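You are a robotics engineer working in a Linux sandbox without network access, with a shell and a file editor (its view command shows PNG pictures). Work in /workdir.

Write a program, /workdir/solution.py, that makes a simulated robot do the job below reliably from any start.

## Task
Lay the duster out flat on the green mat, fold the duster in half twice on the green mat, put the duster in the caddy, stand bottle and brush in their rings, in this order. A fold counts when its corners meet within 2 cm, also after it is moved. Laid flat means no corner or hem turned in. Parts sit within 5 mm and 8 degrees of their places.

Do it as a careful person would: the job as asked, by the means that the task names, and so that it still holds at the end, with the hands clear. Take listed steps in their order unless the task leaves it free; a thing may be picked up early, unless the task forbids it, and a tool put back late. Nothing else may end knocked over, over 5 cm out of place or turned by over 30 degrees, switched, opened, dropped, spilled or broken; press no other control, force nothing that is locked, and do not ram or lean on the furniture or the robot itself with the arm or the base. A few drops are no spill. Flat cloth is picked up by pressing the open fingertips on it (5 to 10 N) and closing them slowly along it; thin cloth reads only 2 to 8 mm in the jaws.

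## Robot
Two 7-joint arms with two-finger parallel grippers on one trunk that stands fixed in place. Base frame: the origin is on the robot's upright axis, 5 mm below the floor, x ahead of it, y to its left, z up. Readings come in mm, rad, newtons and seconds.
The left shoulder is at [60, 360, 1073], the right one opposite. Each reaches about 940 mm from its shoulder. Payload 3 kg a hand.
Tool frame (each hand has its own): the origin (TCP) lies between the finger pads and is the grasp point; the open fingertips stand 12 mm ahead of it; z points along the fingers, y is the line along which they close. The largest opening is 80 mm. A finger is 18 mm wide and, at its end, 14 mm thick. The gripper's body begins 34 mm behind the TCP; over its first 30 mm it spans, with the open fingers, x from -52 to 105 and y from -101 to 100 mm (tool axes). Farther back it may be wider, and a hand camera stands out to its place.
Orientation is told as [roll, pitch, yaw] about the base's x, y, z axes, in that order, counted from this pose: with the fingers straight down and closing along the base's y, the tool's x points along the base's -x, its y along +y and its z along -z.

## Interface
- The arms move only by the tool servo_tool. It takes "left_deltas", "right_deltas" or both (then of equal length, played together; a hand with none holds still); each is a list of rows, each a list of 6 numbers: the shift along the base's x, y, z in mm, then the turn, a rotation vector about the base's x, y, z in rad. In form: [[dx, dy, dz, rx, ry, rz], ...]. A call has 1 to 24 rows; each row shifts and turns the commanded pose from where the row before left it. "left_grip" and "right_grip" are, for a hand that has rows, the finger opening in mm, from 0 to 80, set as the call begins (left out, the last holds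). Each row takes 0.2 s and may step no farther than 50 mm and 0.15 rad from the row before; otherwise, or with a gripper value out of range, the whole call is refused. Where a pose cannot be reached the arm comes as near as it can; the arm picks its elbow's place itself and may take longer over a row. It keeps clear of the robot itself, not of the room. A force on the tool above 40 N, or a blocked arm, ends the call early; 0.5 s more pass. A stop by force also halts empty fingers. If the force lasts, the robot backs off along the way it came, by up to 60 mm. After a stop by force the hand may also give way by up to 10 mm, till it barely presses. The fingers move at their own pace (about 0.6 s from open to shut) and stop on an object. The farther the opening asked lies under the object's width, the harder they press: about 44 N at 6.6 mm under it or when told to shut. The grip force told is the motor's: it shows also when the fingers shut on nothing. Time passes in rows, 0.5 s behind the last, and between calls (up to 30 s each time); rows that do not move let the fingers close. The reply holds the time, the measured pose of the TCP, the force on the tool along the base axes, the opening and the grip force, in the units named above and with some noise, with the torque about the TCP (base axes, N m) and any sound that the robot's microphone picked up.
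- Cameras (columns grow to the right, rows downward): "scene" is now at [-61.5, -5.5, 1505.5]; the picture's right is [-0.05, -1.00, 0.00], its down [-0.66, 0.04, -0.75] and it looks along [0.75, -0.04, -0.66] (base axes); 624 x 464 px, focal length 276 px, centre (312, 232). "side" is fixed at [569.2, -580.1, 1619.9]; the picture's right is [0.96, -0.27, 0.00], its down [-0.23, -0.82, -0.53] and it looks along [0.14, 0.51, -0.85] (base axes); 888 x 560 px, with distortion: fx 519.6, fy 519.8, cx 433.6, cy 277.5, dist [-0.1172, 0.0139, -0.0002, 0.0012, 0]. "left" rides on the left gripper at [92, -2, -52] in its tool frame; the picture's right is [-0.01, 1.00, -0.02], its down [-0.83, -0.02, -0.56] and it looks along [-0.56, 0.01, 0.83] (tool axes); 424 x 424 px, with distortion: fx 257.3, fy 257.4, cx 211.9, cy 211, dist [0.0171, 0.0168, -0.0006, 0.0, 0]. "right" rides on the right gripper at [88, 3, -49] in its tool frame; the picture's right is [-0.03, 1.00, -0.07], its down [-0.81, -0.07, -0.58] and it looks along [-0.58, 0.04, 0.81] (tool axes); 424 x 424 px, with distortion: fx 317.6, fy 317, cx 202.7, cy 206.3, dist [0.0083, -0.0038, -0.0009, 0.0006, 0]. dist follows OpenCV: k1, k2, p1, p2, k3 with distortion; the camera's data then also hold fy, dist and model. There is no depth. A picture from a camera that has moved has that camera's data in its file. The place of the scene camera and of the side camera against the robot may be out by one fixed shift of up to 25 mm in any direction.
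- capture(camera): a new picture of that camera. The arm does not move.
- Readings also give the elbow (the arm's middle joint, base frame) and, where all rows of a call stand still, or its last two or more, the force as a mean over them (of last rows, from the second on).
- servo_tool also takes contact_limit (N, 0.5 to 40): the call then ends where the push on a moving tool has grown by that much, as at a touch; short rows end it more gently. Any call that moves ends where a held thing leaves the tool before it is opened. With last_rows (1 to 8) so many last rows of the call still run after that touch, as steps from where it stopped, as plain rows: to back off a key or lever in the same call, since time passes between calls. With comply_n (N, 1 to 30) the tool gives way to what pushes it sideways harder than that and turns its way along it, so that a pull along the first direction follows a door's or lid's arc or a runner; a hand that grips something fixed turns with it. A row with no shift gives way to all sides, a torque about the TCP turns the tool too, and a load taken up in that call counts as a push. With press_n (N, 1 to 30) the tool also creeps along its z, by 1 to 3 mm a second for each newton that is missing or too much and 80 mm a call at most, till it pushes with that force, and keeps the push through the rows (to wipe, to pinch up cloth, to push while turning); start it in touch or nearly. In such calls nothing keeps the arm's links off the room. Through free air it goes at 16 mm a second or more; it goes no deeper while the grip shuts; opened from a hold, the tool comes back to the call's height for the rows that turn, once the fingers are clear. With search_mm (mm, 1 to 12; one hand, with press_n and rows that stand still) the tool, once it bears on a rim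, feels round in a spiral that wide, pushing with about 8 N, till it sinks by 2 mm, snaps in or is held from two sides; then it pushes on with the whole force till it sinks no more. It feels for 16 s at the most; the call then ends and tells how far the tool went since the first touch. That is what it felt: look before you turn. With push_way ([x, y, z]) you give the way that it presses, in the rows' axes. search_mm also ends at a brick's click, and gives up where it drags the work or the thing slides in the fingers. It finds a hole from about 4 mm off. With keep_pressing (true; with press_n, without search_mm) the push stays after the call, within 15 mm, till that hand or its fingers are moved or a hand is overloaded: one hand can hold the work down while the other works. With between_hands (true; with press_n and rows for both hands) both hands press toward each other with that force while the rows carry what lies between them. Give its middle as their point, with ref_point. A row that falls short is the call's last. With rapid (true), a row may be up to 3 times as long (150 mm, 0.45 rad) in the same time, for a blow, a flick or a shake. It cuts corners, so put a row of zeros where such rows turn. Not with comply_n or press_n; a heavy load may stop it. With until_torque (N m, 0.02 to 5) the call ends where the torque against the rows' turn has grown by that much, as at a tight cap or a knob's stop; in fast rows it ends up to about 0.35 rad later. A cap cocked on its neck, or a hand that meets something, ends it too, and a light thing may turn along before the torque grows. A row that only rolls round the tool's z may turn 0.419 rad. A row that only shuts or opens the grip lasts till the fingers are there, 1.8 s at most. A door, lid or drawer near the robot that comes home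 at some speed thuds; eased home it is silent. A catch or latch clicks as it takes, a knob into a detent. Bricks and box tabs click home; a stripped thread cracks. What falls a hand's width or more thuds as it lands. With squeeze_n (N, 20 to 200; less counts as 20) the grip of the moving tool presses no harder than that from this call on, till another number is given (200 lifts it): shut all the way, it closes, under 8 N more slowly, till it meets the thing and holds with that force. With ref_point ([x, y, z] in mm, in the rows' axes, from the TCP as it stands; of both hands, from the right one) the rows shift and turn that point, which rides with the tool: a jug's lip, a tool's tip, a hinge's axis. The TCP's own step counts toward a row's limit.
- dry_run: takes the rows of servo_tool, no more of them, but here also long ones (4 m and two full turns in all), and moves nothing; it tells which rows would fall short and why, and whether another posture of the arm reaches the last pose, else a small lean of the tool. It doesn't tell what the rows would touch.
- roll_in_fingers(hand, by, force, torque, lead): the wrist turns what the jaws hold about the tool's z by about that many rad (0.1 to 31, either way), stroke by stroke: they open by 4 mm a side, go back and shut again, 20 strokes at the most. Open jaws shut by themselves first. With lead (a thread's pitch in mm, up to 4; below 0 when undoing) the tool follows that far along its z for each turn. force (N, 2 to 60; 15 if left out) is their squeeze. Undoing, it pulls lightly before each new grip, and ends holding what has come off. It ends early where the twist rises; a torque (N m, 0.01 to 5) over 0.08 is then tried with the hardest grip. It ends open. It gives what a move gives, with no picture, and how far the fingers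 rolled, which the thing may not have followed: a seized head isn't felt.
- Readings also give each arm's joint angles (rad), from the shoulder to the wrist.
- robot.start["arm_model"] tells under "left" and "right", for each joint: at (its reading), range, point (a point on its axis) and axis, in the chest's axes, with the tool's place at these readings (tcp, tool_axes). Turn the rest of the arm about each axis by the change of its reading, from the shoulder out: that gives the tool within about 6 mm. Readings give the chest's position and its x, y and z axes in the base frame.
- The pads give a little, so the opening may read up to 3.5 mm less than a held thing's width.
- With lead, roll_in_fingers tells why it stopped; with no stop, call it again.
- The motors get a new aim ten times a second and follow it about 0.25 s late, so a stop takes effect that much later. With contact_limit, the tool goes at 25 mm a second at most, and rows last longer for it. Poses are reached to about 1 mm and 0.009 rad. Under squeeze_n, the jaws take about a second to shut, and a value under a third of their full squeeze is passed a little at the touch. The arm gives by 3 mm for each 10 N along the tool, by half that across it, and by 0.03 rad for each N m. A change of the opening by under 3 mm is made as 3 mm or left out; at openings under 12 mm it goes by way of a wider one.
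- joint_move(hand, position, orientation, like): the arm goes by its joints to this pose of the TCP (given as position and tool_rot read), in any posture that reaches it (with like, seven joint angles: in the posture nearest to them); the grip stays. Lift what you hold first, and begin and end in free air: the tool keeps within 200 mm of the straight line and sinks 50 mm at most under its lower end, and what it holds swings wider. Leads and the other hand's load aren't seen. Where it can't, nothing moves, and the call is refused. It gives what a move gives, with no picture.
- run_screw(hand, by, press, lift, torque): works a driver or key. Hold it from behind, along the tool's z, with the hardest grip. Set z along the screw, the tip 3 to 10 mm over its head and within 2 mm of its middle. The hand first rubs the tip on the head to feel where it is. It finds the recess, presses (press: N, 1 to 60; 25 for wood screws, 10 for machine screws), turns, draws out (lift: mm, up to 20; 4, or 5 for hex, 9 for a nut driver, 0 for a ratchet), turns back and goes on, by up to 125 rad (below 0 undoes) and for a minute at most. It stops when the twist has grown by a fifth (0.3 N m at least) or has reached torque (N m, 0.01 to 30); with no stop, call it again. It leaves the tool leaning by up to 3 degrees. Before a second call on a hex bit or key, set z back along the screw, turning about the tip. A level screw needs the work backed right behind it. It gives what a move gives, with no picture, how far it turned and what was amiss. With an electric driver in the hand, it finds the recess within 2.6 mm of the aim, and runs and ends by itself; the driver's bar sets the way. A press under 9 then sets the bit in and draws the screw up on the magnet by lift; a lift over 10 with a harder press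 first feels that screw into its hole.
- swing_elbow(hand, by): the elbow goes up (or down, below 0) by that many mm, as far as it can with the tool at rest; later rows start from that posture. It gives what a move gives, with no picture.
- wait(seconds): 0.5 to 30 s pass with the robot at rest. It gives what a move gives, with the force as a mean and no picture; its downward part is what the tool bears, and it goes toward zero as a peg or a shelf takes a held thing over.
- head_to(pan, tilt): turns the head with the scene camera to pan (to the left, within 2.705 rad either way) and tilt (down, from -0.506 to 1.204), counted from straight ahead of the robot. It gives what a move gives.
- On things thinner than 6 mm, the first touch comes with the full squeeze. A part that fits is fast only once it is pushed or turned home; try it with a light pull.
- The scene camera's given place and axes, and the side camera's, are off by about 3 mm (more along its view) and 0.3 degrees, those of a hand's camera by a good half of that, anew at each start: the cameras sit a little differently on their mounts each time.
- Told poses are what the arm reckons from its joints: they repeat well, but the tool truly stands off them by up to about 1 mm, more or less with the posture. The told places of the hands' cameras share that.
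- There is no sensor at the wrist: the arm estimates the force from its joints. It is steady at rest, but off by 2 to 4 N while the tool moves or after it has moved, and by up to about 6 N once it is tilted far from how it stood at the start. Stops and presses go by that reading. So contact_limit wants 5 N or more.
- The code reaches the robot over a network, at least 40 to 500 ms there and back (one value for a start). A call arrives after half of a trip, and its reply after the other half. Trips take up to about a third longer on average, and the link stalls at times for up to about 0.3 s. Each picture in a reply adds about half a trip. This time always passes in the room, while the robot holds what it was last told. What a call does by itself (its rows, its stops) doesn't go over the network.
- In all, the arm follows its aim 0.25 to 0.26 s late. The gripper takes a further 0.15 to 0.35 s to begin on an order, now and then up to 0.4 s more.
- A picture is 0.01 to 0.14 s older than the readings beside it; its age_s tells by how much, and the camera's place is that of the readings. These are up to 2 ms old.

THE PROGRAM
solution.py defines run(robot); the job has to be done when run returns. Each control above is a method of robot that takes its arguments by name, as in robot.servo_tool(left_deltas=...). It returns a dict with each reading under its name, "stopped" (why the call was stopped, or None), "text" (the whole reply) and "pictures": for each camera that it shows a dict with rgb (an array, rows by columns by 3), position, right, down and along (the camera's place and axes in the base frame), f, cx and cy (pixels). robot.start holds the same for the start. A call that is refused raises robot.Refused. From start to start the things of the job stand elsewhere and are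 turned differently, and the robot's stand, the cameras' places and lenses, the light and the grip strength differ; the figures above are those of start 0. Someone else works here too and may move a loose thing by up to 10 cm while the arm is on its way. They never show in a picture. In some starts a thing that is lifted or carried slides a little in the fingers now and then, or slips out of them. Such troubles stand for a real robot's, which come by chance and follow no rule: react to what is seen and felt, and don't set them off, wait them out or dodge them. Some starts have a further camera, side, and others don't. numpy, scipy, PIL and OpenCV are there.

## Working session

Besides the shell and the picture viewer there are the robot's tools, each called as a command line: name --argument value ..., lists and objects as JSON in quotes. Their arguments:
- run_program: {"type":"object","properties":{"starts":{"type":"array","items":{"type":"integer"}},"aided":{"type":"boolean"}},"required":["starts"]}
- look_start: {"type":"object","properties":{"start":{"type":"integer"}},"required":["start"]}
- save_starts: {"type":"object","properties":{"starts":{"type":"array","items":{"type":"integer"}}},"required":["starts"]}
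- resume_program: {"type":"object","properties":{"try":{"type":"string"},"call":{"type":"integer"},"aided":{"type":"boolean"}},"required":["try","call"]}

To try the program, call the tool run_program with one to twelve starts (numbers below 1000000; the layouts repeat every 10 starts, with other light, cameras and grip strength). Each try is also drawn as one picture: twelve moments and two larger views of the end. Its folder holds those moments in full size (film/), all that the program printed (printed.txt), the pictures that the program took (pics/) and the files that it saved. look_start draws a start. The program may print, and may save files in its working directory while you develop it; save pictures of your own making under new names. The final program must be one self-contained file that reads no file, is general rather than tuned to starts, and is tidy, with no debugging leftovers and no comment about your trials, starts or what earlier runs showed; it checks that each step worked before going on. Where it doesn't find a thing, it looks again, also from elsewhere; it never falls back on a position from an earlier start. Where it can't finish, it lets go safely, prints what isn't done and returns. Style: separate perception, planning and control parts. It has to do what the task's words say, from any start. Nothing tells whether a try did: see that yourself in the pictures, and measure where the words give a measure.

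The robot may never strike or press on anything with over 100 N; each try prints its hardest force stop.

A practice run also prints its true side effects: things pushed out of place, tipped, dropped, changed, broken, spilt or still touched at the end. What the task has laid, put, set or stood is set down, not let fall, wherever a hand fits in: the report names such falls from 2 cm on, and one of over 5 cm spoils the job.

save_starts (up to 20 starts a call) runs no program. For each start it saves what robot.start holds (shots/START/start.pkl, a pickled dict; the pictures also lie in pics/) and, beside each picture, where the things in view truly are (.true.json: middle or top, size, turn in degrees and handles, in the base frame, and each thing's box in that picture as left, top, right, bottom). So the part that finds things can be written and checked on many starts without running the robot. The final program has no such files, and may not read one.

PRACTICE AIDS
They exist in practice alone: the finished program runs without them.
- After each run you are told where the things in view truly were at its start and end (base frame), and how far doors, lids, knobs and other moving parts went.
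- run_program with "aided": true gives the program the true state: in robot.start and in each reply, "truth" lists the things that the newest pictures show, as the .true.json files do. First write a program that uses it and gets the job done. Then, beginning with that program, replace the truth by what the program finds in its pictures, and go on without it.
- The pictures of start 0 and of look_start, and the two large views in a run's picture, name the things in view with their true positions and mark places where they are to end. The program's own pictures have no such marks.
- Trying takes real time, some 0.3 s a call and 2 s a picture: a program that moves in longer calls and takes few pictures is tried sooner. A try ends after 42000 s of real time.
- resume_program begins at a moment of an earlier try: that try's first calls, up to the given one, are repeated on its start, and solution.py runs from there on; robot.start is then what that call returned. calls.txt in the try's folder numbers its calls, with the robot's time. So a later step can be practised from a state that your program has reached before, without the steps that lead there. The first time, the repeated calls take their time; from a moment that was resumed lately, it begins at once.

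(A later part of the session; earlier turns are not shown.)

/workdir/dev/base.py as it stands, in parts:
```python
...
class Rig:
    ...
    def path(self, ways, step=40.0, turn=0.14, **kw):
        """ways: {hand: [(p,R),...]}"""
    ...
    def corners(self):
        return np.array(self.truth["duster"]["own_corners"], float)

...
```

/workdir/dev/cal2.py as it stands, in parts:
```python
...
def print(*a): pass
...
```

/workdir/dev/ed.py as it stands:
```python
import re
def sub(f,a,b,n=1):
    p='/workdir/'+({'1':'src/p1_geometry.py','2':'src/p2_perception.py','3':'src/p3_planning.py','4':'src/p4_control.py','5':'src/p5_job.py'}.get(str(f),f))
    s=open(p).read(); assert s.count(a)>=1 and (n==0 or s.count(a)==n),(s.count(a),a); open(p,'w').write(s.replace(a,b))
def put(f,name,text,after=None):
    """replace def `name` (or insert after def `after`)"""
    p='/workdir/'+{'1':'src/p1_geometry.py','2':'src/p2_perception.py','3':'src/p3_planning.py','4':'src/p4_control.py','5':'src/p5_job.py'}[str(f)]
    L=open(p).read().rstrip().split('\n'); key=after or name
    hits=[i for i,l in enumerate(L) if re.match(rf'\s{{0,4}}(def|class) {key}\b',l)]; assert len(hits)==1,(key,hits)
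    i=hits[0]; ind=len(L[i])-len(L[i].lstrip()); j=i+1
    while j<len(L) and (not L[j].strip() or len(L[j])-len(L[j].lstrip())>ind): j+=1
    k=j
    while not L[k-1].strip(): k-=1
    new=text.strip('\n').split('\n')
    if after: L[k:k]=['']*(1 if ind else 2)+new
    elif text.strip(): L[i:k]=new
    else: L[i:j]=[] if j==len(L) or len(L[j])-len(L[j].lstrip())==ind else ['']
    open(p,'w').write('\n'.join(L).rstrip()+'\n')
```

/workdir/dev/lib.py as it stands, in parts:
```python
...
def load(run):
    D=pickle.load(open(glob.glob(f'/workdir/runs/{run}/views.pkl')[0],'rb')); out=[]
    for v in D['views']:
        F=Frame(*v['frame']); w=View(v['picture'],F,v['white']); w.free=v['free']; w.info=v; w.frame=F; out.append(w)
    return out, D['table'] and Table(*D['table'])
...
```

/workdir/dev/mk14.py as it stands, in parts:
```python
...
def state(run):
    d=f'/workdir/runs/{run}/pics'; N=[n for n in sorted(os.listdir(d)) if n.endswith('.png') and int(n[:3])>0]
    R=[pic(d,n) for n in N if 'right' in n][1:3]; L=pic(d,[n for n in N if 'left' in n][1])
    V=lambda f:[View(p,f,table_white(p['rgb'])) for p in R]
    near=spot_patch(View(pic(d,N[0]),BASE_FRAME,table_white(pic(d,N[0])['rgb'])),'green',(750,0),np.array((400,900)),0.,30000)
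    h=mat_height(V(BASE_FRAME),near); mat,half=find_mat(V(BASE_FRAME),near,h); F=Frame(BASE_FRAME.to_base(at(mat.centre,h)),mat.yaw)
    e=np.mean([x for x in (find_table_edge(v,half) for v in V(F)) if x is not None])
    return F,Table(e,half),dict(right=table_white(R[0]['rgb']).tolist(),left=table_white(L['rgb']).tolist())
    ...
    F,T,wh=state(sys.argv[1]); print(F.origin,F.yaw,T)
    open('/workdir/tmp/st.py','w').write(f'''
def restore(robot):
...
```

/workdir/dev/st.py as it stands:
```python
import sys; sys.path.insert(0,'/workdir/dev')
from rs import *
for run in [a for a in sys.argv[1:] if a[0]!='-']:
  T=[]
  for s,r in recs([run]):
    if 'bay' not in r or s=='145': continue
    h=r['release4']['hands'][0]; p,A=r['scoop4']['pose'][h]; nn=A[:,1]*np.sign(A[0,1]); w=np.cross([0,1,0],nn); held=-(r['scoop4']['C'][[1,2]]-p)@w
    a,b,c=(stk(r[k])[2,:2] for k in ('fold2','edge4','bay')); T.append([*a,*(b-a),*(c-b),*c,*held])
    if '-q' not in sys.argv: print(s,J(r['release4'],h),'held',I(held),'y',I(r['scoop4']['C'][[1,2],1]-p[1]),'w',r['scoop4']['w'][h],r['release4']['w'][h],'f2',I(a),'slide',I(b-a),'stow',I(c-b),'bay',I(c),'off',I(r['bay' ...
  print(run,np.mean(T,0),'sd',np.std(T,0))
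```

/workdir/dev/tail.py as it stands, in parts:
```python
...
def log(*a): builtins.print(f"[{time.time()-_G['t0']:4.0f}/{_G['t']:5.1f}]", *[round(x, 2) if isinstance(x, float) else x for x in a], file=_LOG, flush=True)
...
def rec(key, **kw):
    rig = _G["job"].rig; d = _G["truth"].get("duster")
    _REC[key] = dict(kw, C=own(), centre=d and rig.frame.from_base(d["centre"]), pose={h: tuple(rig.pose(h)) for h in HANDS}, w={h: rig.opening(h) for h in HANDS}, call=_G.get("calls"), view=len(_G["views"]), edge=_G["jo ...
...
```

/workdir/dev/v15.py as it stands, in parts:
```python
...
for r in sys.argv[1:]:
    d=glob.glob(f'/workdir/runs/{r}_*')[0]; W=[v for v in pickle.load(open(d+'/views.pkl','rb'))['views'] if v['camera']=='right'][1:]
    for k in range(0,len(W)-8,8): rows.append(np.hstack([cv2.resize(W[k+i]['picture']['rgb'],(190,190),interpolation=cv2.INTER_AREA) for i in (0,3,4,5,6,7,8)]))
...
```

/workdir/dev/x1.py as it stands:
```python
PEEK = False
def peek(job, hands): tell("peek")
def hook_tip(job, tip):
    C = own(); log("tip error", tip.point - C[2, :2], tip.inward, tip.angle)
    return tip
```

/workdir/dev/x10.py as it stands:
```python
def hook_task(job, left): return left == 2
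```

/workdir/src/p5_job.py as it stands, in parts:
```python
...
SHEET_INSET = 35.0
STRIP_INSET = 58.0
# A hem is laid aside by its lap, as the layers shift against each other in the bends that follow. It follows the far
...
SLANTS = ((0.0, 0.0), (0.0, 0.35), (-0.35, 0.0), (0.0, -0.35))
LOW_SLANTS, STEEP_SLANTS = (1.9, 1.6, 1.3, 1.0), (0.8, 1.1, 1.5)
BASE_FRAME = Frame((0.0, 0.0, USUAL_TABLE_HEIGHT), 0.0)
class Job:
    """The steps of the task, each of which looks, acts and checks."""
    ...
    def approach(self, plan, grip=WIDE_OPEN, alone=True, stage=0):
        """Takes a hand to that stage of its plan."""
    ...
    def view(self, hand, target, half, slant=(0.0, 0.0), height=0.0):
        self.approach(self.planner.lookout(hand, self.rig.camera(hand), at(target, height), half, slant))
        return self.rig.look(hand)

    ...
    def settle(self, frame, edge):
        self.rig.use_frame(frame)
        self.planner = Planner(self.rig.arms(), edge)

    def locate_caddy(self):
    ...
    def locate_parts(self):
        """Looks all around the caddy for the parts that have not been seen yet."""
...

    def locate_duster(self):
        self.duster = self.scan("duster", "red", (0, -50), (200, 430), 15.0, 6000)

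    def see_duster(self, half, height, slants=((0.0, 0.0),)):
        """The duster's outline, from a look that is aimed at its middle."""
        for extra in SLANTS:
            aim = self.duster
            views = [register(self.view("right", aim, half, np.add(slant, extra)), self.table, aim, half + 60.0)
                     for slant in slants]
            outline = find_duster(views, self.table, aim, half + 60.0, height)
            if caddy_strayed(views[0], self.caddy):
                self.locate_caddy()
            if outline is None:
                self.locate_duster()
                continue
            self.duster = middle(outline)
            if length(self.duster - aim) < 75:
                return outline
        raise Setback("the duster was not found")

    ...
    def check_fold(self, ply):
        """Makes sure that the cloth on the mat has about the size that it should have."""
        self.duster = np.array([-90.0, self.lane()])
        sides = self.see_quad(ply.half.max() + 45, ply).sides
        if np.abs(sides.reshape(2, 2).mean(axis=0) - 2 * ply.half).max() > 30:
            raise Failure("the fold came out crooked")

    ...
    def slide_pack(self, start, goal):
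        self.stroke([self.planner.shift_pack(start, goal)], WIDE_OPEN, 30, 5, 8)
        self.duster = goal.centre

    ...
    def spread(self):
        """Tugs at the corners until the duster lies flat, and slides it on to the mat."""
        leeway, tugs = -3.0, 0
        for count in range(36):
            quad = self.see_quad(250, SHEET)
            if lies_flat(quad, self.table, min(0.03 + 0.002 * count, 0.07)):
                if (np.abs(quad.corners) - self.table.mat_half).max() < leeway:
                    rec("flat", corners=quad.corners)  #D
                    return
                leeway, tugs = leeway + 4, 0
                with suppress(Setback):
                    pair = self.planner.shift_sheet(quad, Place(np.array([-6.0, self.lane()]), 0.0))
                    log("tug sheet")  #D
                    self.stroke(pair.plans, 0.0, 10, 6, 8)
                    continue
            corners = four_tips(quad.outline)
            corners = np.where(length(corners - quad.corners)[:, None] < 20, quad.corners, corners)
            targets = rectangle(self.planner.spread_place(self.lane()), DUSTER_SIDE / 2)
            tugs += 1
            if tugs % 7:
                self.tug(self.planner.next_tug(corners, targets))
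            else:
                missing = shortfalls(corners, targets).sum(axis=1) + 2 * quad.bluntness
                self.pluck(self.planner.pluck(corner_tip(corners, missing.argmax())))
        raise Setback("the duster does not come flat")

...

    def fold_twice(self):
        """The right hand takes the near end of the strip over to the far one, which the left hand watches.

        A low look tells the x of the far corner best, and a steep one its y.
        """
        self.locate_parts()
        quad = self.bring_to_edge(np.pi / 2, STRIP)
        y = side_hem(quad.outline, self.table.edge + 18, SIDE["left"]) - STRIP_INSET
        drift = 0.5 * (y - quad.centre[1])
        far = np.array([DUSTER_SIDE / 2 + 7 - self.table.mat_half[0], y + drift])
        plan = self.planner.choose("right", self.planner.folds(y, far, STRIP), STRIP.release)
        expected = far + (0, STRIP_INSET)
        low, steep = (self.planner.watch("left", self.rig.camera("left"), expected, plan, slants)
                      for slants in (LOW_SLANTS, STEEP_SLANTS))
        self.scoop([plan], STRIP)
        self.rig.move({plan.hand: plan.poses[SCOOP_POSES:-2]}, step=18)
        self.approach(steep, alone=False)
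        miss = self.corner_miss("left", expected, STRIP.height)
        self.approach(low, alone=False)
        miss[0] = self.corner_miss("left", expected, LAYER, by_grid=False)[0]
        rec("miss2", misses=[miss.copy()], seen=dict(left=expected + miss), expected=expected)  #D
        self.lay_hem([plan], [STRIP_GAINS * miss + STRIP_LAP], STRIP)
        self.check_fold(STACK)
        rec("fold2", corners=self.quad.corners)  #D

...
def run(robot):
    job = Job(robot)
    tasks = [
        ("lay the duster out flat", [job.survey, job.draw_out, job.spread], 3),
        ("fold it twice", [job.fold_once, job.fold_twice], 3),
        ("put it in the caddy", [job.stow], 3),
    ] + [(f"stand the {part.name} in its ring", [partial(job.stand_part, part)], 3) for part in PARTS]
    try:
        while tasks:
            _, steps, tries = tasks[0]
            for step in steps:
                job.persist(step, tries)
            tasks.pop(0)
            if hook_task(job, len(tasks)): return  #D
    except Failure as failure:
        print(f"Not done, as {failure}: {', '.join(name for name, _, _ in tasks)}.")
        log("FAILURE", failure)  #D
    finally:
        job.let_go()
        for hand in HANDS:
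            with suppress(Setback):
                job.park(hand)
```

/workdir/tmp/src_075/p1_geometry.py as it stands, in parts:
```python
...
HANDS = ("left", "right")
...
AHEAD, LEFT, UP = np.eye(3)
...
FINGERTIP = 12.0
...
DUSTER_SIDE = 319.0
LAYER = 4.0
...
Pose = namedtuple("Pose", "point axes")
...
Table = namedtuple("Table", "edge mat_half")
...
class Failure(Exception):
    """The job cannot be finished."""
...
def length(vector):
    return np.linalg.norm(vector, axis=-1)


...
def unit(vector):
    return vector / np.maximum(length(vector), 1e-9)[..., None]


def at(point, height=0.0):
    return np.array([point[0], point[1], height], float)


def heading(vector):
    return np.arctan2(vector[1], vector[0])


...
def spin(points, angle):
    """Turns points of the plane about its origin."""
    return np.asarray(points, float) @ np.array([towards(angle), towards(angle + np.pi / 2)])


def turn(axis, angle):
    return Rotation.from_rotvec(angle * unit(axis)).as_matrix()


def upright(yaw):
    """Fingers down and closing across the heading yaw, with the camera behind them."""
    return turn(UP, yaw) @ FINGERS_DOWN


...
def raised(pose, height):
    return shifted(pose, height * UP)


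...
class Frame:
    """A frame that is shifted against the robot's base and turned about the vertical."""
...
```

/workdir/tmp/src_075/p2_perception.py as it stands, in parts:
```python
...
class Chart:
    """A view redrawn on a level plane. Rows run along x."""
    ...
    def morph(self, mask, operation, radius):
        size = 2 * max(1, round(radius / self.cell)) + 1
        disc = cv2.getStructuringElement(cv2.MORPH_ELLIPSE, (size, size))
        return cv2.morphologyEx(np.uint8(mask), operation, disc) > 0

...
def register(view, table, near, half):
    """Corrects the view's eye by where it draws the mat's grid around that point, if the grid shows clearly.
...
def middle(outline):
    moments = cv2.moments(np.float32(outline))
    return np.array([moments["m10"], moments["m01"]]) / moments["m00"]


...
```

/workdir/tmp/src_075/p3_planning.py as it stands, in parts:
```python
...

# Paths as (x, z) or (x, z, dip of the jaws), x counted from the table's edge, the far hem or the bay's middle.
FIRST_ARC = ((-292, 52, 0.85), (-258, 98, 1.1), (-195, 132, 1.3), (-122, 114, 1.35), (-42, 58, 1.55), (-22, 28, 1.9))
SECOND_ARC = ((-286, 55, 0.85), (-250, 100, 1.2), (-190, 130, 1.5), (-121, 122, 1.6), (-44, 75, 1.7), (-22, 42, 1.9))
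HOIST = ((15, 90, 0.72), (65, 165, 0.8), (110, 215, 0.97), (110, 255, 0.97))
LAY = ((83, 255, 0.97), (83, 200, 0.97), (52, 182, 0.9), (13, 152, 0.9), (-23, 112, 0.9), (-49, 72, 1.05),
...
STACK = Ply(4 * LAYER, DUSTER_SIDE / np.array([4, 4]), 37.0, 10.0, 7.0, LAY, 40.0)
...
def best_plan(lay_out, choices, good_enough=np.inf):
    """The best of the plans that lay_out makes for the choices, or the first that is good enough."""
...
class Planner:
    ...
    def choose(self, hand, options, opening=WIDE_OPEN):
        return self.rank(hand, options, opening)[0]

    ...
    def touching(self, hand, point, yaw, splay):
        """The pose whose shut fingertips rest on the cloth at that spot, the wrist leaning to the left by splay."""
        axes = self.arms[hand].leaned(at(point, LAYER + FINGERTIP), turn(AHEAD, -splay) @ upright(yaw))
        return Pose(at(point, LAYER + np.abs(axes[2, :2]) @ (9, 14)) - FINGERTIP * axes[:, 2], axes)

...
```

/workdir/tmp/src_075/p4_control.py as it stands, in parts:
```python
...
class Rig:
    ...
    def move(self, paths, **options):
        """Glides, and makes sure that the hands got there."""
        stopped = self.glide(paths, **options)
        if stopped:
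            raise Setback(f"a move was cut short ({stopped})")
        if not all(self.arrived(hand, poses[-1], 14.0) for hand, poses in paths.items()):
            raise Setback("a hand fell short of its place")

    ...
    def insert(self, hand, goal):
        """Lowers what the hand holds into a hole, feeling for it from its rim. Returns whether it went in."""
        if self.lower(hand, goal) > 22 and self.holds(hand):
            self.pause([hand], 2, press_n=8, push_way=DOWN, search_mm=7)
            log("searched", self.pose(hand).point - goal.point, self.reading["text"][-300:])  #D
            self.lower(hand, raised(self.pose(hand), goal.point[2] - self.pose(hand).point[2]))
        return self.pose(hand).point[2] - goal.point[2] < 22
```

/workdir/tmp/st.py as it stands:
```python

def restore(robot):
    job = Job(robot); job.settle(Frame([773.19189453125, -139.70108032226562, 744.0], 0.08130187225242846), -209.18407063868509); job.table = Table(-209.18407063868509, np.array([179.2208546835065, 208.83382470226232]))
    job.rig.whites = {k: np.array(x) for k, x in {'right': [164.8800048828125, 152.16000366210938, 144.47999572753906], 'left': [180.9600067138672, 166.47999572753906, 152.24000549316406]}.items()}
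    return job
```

View /workdir/tmp/a.png

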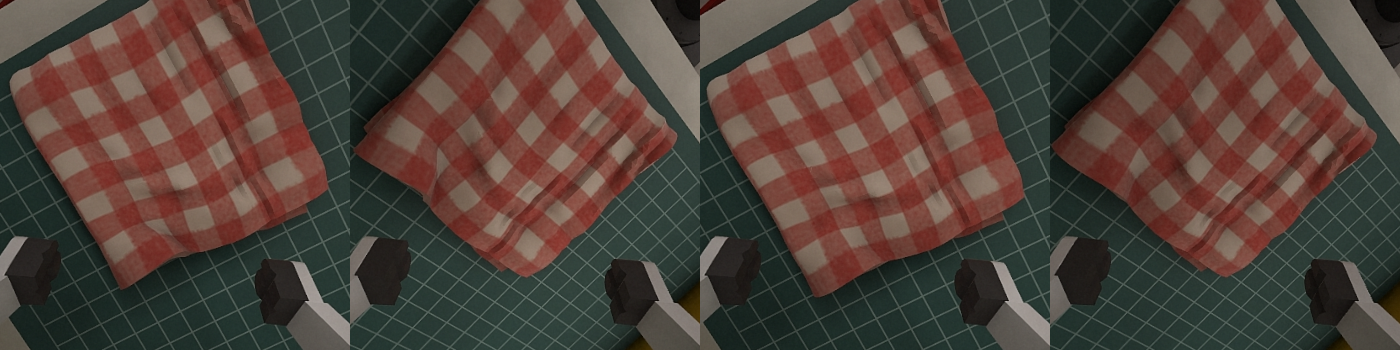

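```bash
cd /workdir; python - <<'E'
import sys; sys.path.insert(0,'dev')
from ed import *
put(2,'relief','''
def relief(views, centre, half):
    """Spots around the centre that two views show, and for each the height at which they draw the cloth alike."""
    heights, mismatches, shown = np.arange(0.0, 55.0, 2.0), [], []
    for height in heights:
        first, second = (Chart(view, centre, half, height, cell=2.0) for view in views)
        shown.append(first.seen & second.seen)
        mismatches.append(cv2.blur(np.where(shown[-1], np.abs(first.redness - second.redness), 0.15), (15, 15)))
    best = np.argmin(mismatches, axis=0)
    known = first.morph(np.take_along_axis(np.array(shown), best[None], axis=0)[0], cv2.MORPH_ERODE, 8)
    return first.grid[known], heights[best[known]]


def find_flap(views, quad):
    """The far corner of the stack that lies bare beside a hump of cloth that is turned back, or None."""
    spots, heights = relief(views, quad.centre, 96.0)
    within = np.abs(spin(spots - quad.centre, -quad.yaw)).max(axis=1) < DUSTER_SIDE / 4 - 12
    for corner in quad.corners[1:3]:
        inward = unit(quad.centre - corner)
        tip, hump = (heights[within & (length(spots - corner - inset * inward) < radius)]
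                     for inset, radius in ((32, 16), (80, 45)))
        log("flap", len(tip), len(hump), len(tip) and np.median(tip), len(hump) and np.percentile(hump, 80))  #D
        if min(len(tip), len(hump)) > 40 and np.percentile(hump, 80) - np.median(tip) > 4 * LAYER:
            return corner
    return None
''',after='lies_flat')
put(3,'plough','''
    def plough(self, centre, corner):
        """Shut fingers, tips first, lift what is turned back on the stack and sweep it out over that corner."""
        outward, options = unit(corner - centre), []
        for lean, roll in product((0.8, 0.55, 0.3), (0.0, np.pi)):
            axes = turn(np.cross(at(outward), UP), lean) @ upright(heading(outward) + roll)
            poses = [resting_on(at(centre + x * outward, z), axes) for x, z in PLOUGH]
            options.append((-2 * lean, [raised(poses[0], 80), *poses, raised(poses[-1], 60)]))
        return best_plan(lambda hand: self.choose(hand, options, 0.0), HANDS[::-1], 2.4)
''',after='shift_pack')
put(3,'resting_on','''
def resting_on(point, axes):
    """The pose with those axes whose shut fingertips rest on the point."""
    return Pose(point + np.abs(axes[2, :2]) @ (9, 14) * UP - FINGERTIP * axes[:, 2], axes)
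''',after='held_at')
sub(3,"return Pose(at(point, LAYER + np.abs(axes[2, :2]) @ (9, 14)) - FINGERTIP * axes[:, 2], axes)","return resting_on(at(point, LAYER), axes)")
sub(3,"x counted from the table's edge, the far hem or the bay's middle.","x counted from the table's edge, the far hem or the stack's middle.")
sub(3,"HOIST = (","PLOUGH = ((-35, 25), (25, 25), (55, 40), (85, 34), (140, 34))\nHOIST = (")
put(5,'mat_views','''
    def mat_views(self, aim, half, slants):
        return [register(self.view("right", aim, half, slant), self.table, aim, half + 60.0) for slant in slants]
''',after='locate_duster')
sub(5,'''[register(self.view("right", aim, half, np.add(slant, extra)), self.table, aim, half + 60.0)
                     for slant in slants]''','self.mat_views(aim, half, np.add(slants, extra))')
put(5,'open_flaps','''
    def open_flaps(self):
        """Makes sure that no corner of the stack's upper half has come to lie turned back."""
        for _ in range(4):
            corner = find_flap(self.mat_views(self.quad.centre, 150, STEREO_SLANTS), self.quad)
            if corner is None:
                return
            plan = self.planner.plough(self.quad.centre, corner)
            log("PLOUGH", plan.hand, plan.score, plan.poses[0].axes[:, 2])  #D
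            self.approach(plan, grip=0)
            self.rig.move({plan.hand: plan.poses[1:]}, step=8)
            self.check_fold(STACK)
            rec("fold2", corners=self.quad.corners)  #D
        raise Failure("a corner of the fold stays turned back")
''',after='fold_twice')
sub(5,"LOW_SLANTS, STEEP","STEREO_SLANTS = ((0.0, -0.25), (0.0, 0.25))\nLOW_SLANTS, STEEP",0)
E
grep -n "STEREO_SLANTS" src/p5_job.py; sed -i 's/\[job.fold_once, job.fold_twice\]/[job.fold_once, job.fold_twice, job.open_flaps]/' src/p5_job.py; grep -n -B3 -A3 "for slants in" src/p5_job.py
```

```text
13:STEREO_SLANTS = ((0.0, -0.25), (0.0, 0.25))
415:                      for slants in (STEREO_SLANTS = ((0.0, -0.25), (0.0, 0.25))
431:            corner = find_flap(self.mat_views(self.quad.centre, 150, STEREO_SLANTS), self.quad)
412-        plan = self.planner.choose("right", self.planner.folds(y, far, STRIP), STRIP.release)
413-        expected = far + (0, STRIP_INSET)
414-        low, steep = (self.planner.watch("left", self.rig.camera("left"), expected, plan, slants)
415:                      for slants in (STEREO_SLANTS = ((0.0, -0.25), (0.0, 0.25))
416-LOW_SLANTS, STEEP_SLANTS))
417-        self.scoop([plan], STRIP)
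418-        self.rig.move({plan.hand: plan.poses[SCOOP_POSES:-2]}, step=18)
```

```bash
cd /workdir; python - <<'E'
import sys; sys.path.insert(0,'dev')
from ed import *
sub(5,"in (STEREO_SLANTS = ((0.0, -0.25), (0.0, 0.25))\nLOW","in (LOW")
E
cat > dev/mkall.py <<'E'
import sys,os,json,pickle,numpy as np
sys.path.insert(0,'/workdir/dev'); from mk14 import state
S={}
for r in sys.argv[1:]:
    d='/workdir/runs/'+r; key=tuple(json.load(open(f'{d}/pics/000_{c}.json'))['cx'] for c in ('left','right'))
    if os.path.exists(d+'/views.pkl'):
        W=pickle.load(open(d+'/views.pkl','rb')); v=W['views'][-1]
        S[key]=(np.array(v['frame'][0]).tolist(),float(v['frame'][1]),float(W['table'][0]),W['table'][1].tolist(),{x['camera']:x['white'].tolist() for x in W['views'] if x['camera']!='scene'})
    else:
        F,T,wh=state(r); S[key]=(np.array(F.origin).tolist(),float(F.yaw),float(T.edge),T.mat_half.tolist(),wh)
open('/workdir/tmp/st.py','w').write(f'''
def restore(robot):
    S = {S}; k = [robot.capture(camera=c)["pictures"][c]["cx"] for c in HANDS]
    o, yaw, edge, half, wh = S[min(S, key=lambda x: length(np.subtract(x, k)))]
    job = Job(robot); job.settle(Frame(o, yaw), edge); job.table = Table(edge, np.array(half))
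    job.rig.whites = {{k: np.array(x) for k, x in wh.items()}}
    return job
'''); print(list(S))
E
cat > dev/x16.py <<'E'
def _run(robot):
    self = restore(robot); self.locate_caddy(); self.locate_parts(); self.check_fold(STACK); self.open_flaps()
E
python dev/mkall.py 051_start149 052_start155 056_start170 056_start176 062_start193 054_start208 059_start210 075_start240; python dev/build.py dev/x1.py tmp/st.py dev/x16.py
```

```text
[(218.8, 220.8), (218.3, 205.2), (217.9, 210.7), (203.6, 211.3), (212.1, 209.6), (218.9, 210.7), (223.7, 219.2), (217.1, 200.5)]
2046 lines
```

resume_program --try "051_start149" --call 167 --aided true

```text
start 149: the program ran to its end; ended at 441 s after 28 calls; force stops 0; side effects: none; picture: runs/082_start149/film.png
truly, at the start (base frame, mm): duster middle [689.0, -484.0, 767.0], its own corners [[679.0, -502.0, 752.0], [801.0, -534.0, 752.0], [644.0, -389.0, 752.0], [542.0, -527.0, 754.0]], 34% lying open; green mat top [719.0, -251.0, 749.0], turned -100.0 degrees; caddy top [740.0, 66.0, 753.0], turned -107.0 degrees; caddy middle [778.0, 54.0, 769.0], turned -107.0 degrees; shelf cleaner bottle middle [866.0, 224.0, 820.0], turned -104.0 degrees; round shelf brush middle [769.0, 231.0, 797.0], turned -86.0 degrees
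truly, at the end (base frame, mm): duster middle [642.0, -261.0, 760.0], its own corners [[732.0, -201.0, 757.0], [720.0, -205.0, 752.0], [730.0, -222.0, 769.0], [731.0, -207.0, 765.0]], 25% lying open; green mat top [719.0, -251.0, 749.0], turned -100.0 degrees; caddy top [740.0, 66.0, 753.0], turned -107.0 degrees; caddy middle [778.0, 54.0, 769.0], turned -107.0 degrees; shelf cleaner bottle middle [866.0, 224.0, 820.0], turned -104.0 degrees; round shelf brush middle [769.0, 231.0, 797.0], turned -86.0 degrees
truly, parts that move: shelf light switch turns from -7 (shut) to 7 (open) degrees: 7 at the start, 7 to 7 on the way, 7 at the end; ceiling light switch turns from -7 (shut) to 7 (open) degrees: 7 at the start, 7 to 7 on the way, 7 at the end
```

resume_program --try "056_start170" --call 189 --aided true

```text
start 170: the program ran to its end; ended at 494 s after 28 calls; force stops 0; side effects: none; picture: runs/083_start170/film.png
truly, at the start (base frame, mm): duster middle [757.0, -393.0, 763.0], its own corners [[747.0, -414.0, 747.0], [868.0, -434.0, 748.0], [732.0, -291.0, 749.0], [609.0, -460.0, 749.0]], 36% lying open; green mat top [772.0, -140.0, 745.0], turned -85.0 degrees; caddy top [666.0, 158.0, 749.0], turned -84.0 degrees; caddy middle [706.0, 162.0, 765.0], turned -84.0 degrees; shelf cleaner bottle middle [794.0, 369.0, 816.0], turned -98.0 degrees; round shelf brush middle [667.0, 312.0, 793.0], turned -75.0 degrees
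truly, at the end (base frame, mm): duster middle [698.0, -176.0, 757.0], its own corners [[772.0, -100.0, 756.0], [765.0, -101.0, 748.0], [759.0, -100.0, 766.0], [764.0, -102.0, 761.0]], 25% lying open; green mat top [772.0, -140.0, 745.0], turned -85.0 degrees; caddy top [666.0, 158.0, 749.0], turned -84.0 degrees; caddy middle [706.0, 162.0, 765.0], turned -84.0 degrees; shelf cleaner bottle middle [794.0, 369.0, 816.0], turned -98.0 degrees; round shelf brush middle [667.0, 312.0, 793.0], turned -75.0 degrees
```

resume_program --try "062_start193" --call 142 --aided true

```text
start 193: the program ran to its end; ended at 419 s after 29 calls; force stops 0; side effects: none; picture: runs/084_start193/film.png
truly, at the start (base frame, mm): duster middle [597.0, -685.0, 766.0], its own corners [[579.0, -695.0, 751.0], [664.0, -781.0, 749.0], [639.0, -544.0, 752.0], [443.0, -654.0, 751.0]], 34% lying open; green mat top [666.0, -400.0, 747.0], turned -98.0 degrees; caddy top [678.0, -126.0, 751.0], turned -76.0 degrees; caddy middle [716.0, -116.0, 767.0], turned -76.0 degrees; shelf cleaner bottle middle [786.0, 93.0, 818.0], turned -71.0 degrees; round shelf brush middle [681.0, 102.0, 795.0], turned -79.0 degrees
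truly, at the end (base frame, mm): duster middle [576.0, -434.0, 759.0], its own corners [[661.0, -376.0, 754.0], [651.0, -376.0, 749.0], [663.0, -371.0, 767.0], [661.0, -369.0, 762.0]], 26% lying open; green mat top [666.0, -400.0, 747.0], turned -98.0 degrees; caddy top [678.0, -126.0, 751.0], turned -76.0 degrees; caddy middle [716.0, -116.0, 767.0], turned -76.0 degrees; shelf cleaner bottle middle [786.0, 93.0, 818.0], turned -71.0 degrees; round shelf brush middle [681.0, 102.0, 795.0], turned -79.0 degrees
truly, parts that move: ceiling light switch turns from -7 (shut) to 7 (open) degrees: 7 at the start, 7 to 7 on the way, 7 at the end; shelf light switch turns from -7 (shut) to 7 (open) degrees: 7 at the start, 7 to 7 on the way, 7 at the end
```

resume_program --try "052_start155" --call 241 --aided true

```text
start 155: the program ran to its end; ended at 572 s after 28 calls; force stops 0; side effects: none; picture: runs/085_start155/film.png
truly, at the start (base frame, mm): duster middle [831.0, -394.0, 756.0], its own corners [[811.0, -406.0, 739.0], [896.0, -488.0, 739.0], [843.0, -273.0, 741.0], [685.0, -361.0, 741.0]], 33% lying open; green mat top [770.0, -208.0, 736.0], turned -89.0 degrees; caddy top [757.0, 81.0, 740.0], turned -79.0 degrees; caddy middle [796.0, 88.0, 756.0], turned -79.0 degrees; shelf cleaner bottle middle [813.0, 277.0, 807.0], turned -110.0 degrees; round shelf brush middle [689.0, 264.0, 784.0], turned -75.0 degrees
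truly, at the end (base frame, mm): duster middle [693.0, -234.0, 748.0], its own corners [[766.0, -163.0, 745.0], [756.0, -157.0, 739.0], [765.0, -163.0, 755.0], [771.0, -171.0, 752.0]], 26% lying open; green mat top [770.0, -208.0, 736.0], turned -89.0 degrees; caddy top [757.0, 81.0, 740.0], turned -79.0 degrees; caddy middle [796.0, 88.0, 756.0], turned -79.0 degrees; shelf cleaner bottle middle [813.0, 277.0, 807.0], turned -110.0 degrees; round shelf brush middle [689.0, 264.0, 784.0], turned -75.0 degrees
truly, parts that move: ceiling light switch turns from -7 (shut) to 7 (open) degrees: 7 at the start, 7 to 7 on the way, 7 at the end; shelf light switch turns from -7 (shut) to 7 (open) degrees: 7 at the start, 7 to 7 on the way, 7 at the end
```

```bash
cd /workdir; cat > dev/v16.py <<'E'
import sys,pickle,glob,numpy as np,cv2
M=[]
for r in sys.argv[1:]:
    d=glob.glob(f'/workdir/runs/{r}_*')[0]; W=[v for v in pickle.load(open(d+'/views.pkl','rb'))['views'] if v['camera']=='right'][1:]
    M+=[cv2.resize(W[i]['picture']['rgb'][10:390,20:400],(190,190),interpolation=cv2.INTER_AREA) for i in (0,-3)]
    print(d[-12:],*[l[l.find('STK'):].strip() if 'STK' in l else '| '+l[12:].strip() for l in open(d+'/log.txt') if any(k in l for k in ('flap','PLOUGH','TRUE v','Error','Failure','Setback'))])
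cv2.imwrite('/workdir/tmp/a.png',np.hstack(M)[...,::-1])
E
python dev/v16.py 082 083 084 085
```

```text
082_start149 STK [10,7,5][11,1,13][14,-14,17] 26/21 | flap 134 1567 28.0 30.0 | flap 201 1590 16.0 44.0 | PLOUGH right 3.05 [ 0.5 -0.5 -0.7] STK [11,7,5][11,1,13][14,-14,17] 26/21 | flap 136 1564 30.0 30.0 | flap 202 1593 34.0 28.0
083_start170 STK [8,1,8][0,-1,13][-5,1,18] 19/13 | flap 168 1592 28.0 42.0 | flap 198 1592 14.0 42.0 | PLOUGH right 3.05 [ 0.5 -0.5 -0.7] STK [7,1,8][-1,-1,13][-6,1,18] 19/13 | flap 160 1592 30.0 30.0 | flap 181 1590 34.0 32.0
084_start193 STK [10,2,5][9,9,13][11,7,18] 22/13 | flap 77 1449 28.0 28.0 | flap 202 1583 14.0 40.0 | PLOUGH right 3.05 [ 0.5 -0.5 -0.7] STK [10,2,5][9,8,13][11,7,18] 22/13 | flap 113 1526 30.0 28.0 | flap 161 1589 34.0 30.0
085_start155 STK [10,-5,6][16,-13,13][10,-5,16] 24/21 | flap 101 1506 26.0 26.0 | flap 203 1593 14.0 40.0 | PLOUGH right 3.05 [ 0.4 -0.6 -0.7] STK [10,-6,6][15,-14,13][9,-6,16] 24/21 | flap 117 1538 26.0 28.0 | flap 171 1580 36.0 28.0
```

View /workdir/tmp/a.png

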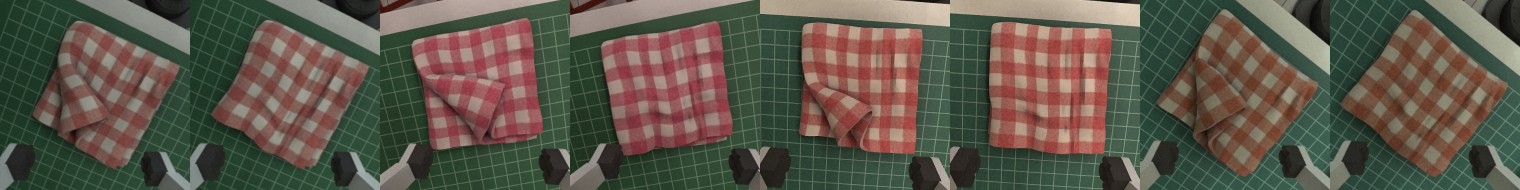

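```bash
cd /workdir; python - <<'E'
import sys; sys.path.insert(0,'dev')
from ed import *
put(2,'find_flap','''
def find_flap(views, quad):
    """The far corner of the stack that lies bare beside a hump of cloth that is turned back, or None."""
    spots, heights = relief(views, quad.centre, 96.0)
    within = np.abs(spin(spots - quad.centre, -quad.yaw)).max(axis=1) < DUSTER_SIDE / 4 - 12

    def step_up(corner):
        inward = unit(quad.centre - corner)
        tip, hump = (heights[within & (length(spots - corner - inset * inward) < radius)]
                     for inset, radius in ((32, 16), (80, 45)))
        return np.percentile(hump, 80) - np.median(tip) if min(len(tip), len(hump)) > 40 else 0.0

    corner = max(quad.corners[1:3], key=step_up)
    log("flap", [step_up(c) for c in quad.corners[1:3]])  #D
    return corner if step_up(corner) > 4 * LAYER else None
''')
sub(5,"STRIP_INSET = 58.0","STRIP_INSET = 65.0")
E
python dev/build.py dev/x1.py dev/x10.py; cat tmp/opt2.py | head -40
```

```text
2040 lines
import sys; sys.path.insert(0,'/workdir/dev')
from rs import *
from scipy.optimize import minimize
E=np.array([[-1,0,.5,0,-.5,0],[0,1,0,0,0,0],[0,0,0,.6,0,-.4],[0,0,1,0,1,0],[0,0,0,1,0,1]],float)
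v=lambda q:stk(q)[[0,3,2],:2].ravel()
A=np.array([np.r_[v(r['fold2']),v(r.get('unpatted',r['bay']))] for s,r in recs('042 044 047 049 052 053 056 057 062 069'.split()+sys.argv[1:]) if 'bay' in r]); A=A[np.abs(A[:,:6]).max(1)<20]; Dl=A[:,6:]-A[:,:6]
t=A[:,4:6].sum(1); k=np.polyfit(t,Dl,1); res=Dl-t[:,None]*k[0]; print(len(A),'stow',Dl.mean(0),Dl.std(0),k[0].round(2).tolist(),'recent',Dl[-29:].mean(0))
res=res+.5*(res[-29:].mean(0)-res.mean(0))
U=np.array([v(r['fold2']) for s,r in recs(sys.argv[1:] or ['069']) if 'bay' in r]); print('mat',U.mean(0),U.std(0))
rng=np.random.default_rng(0); N=30000
Z=(U.mean(0) if sys.argv[1:] else np.array([7,1.6,8.3,3.3,4.5,2.5]))+(rng.standard_t(8,(N,5))*.87*(1.7,2.3,3.,3.7,3.0))@E+rng.normal(0,1,(N,6)); Rr=res[rng.integers(len(res),size=N)]+rng.normal(0,.7,(N,6)); H=rng.normal(18.4,1.7,N)
def gaps(l):
    X=Z+l@E; X=np.stack([X,X+X[:,4:6].sum(1)[:,None]*k[0]+Rr],1).reshape(-1,2,3,2); X=np.concatenate([X,np.zeros((len(X),2,1,2))],2)
    return np.linalg.norm(X[:,:,:,None]-X[:,:,None],axis=-1).max((2,3)),np.hypot(np.linalg.norm(X[:,1,2],axis=-1),H)
def cost(l):
    g,d=gaps(l); s=lambda x:1/(1+np.exp(-(x-20)*2)); return 100*(.6*s(g[:,0]).mean()+s(g[:,1]).mean()+.1*s(d).mean())
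r=minimize(cost,np.zeros(5))
for l in (r.x,np.zeros(5),(0,1,0,1.5,2)): g,d=gaps(np.array(l)); print(np.round(l,1),((g>20).mean(0)*100),(d>20).mean())
```

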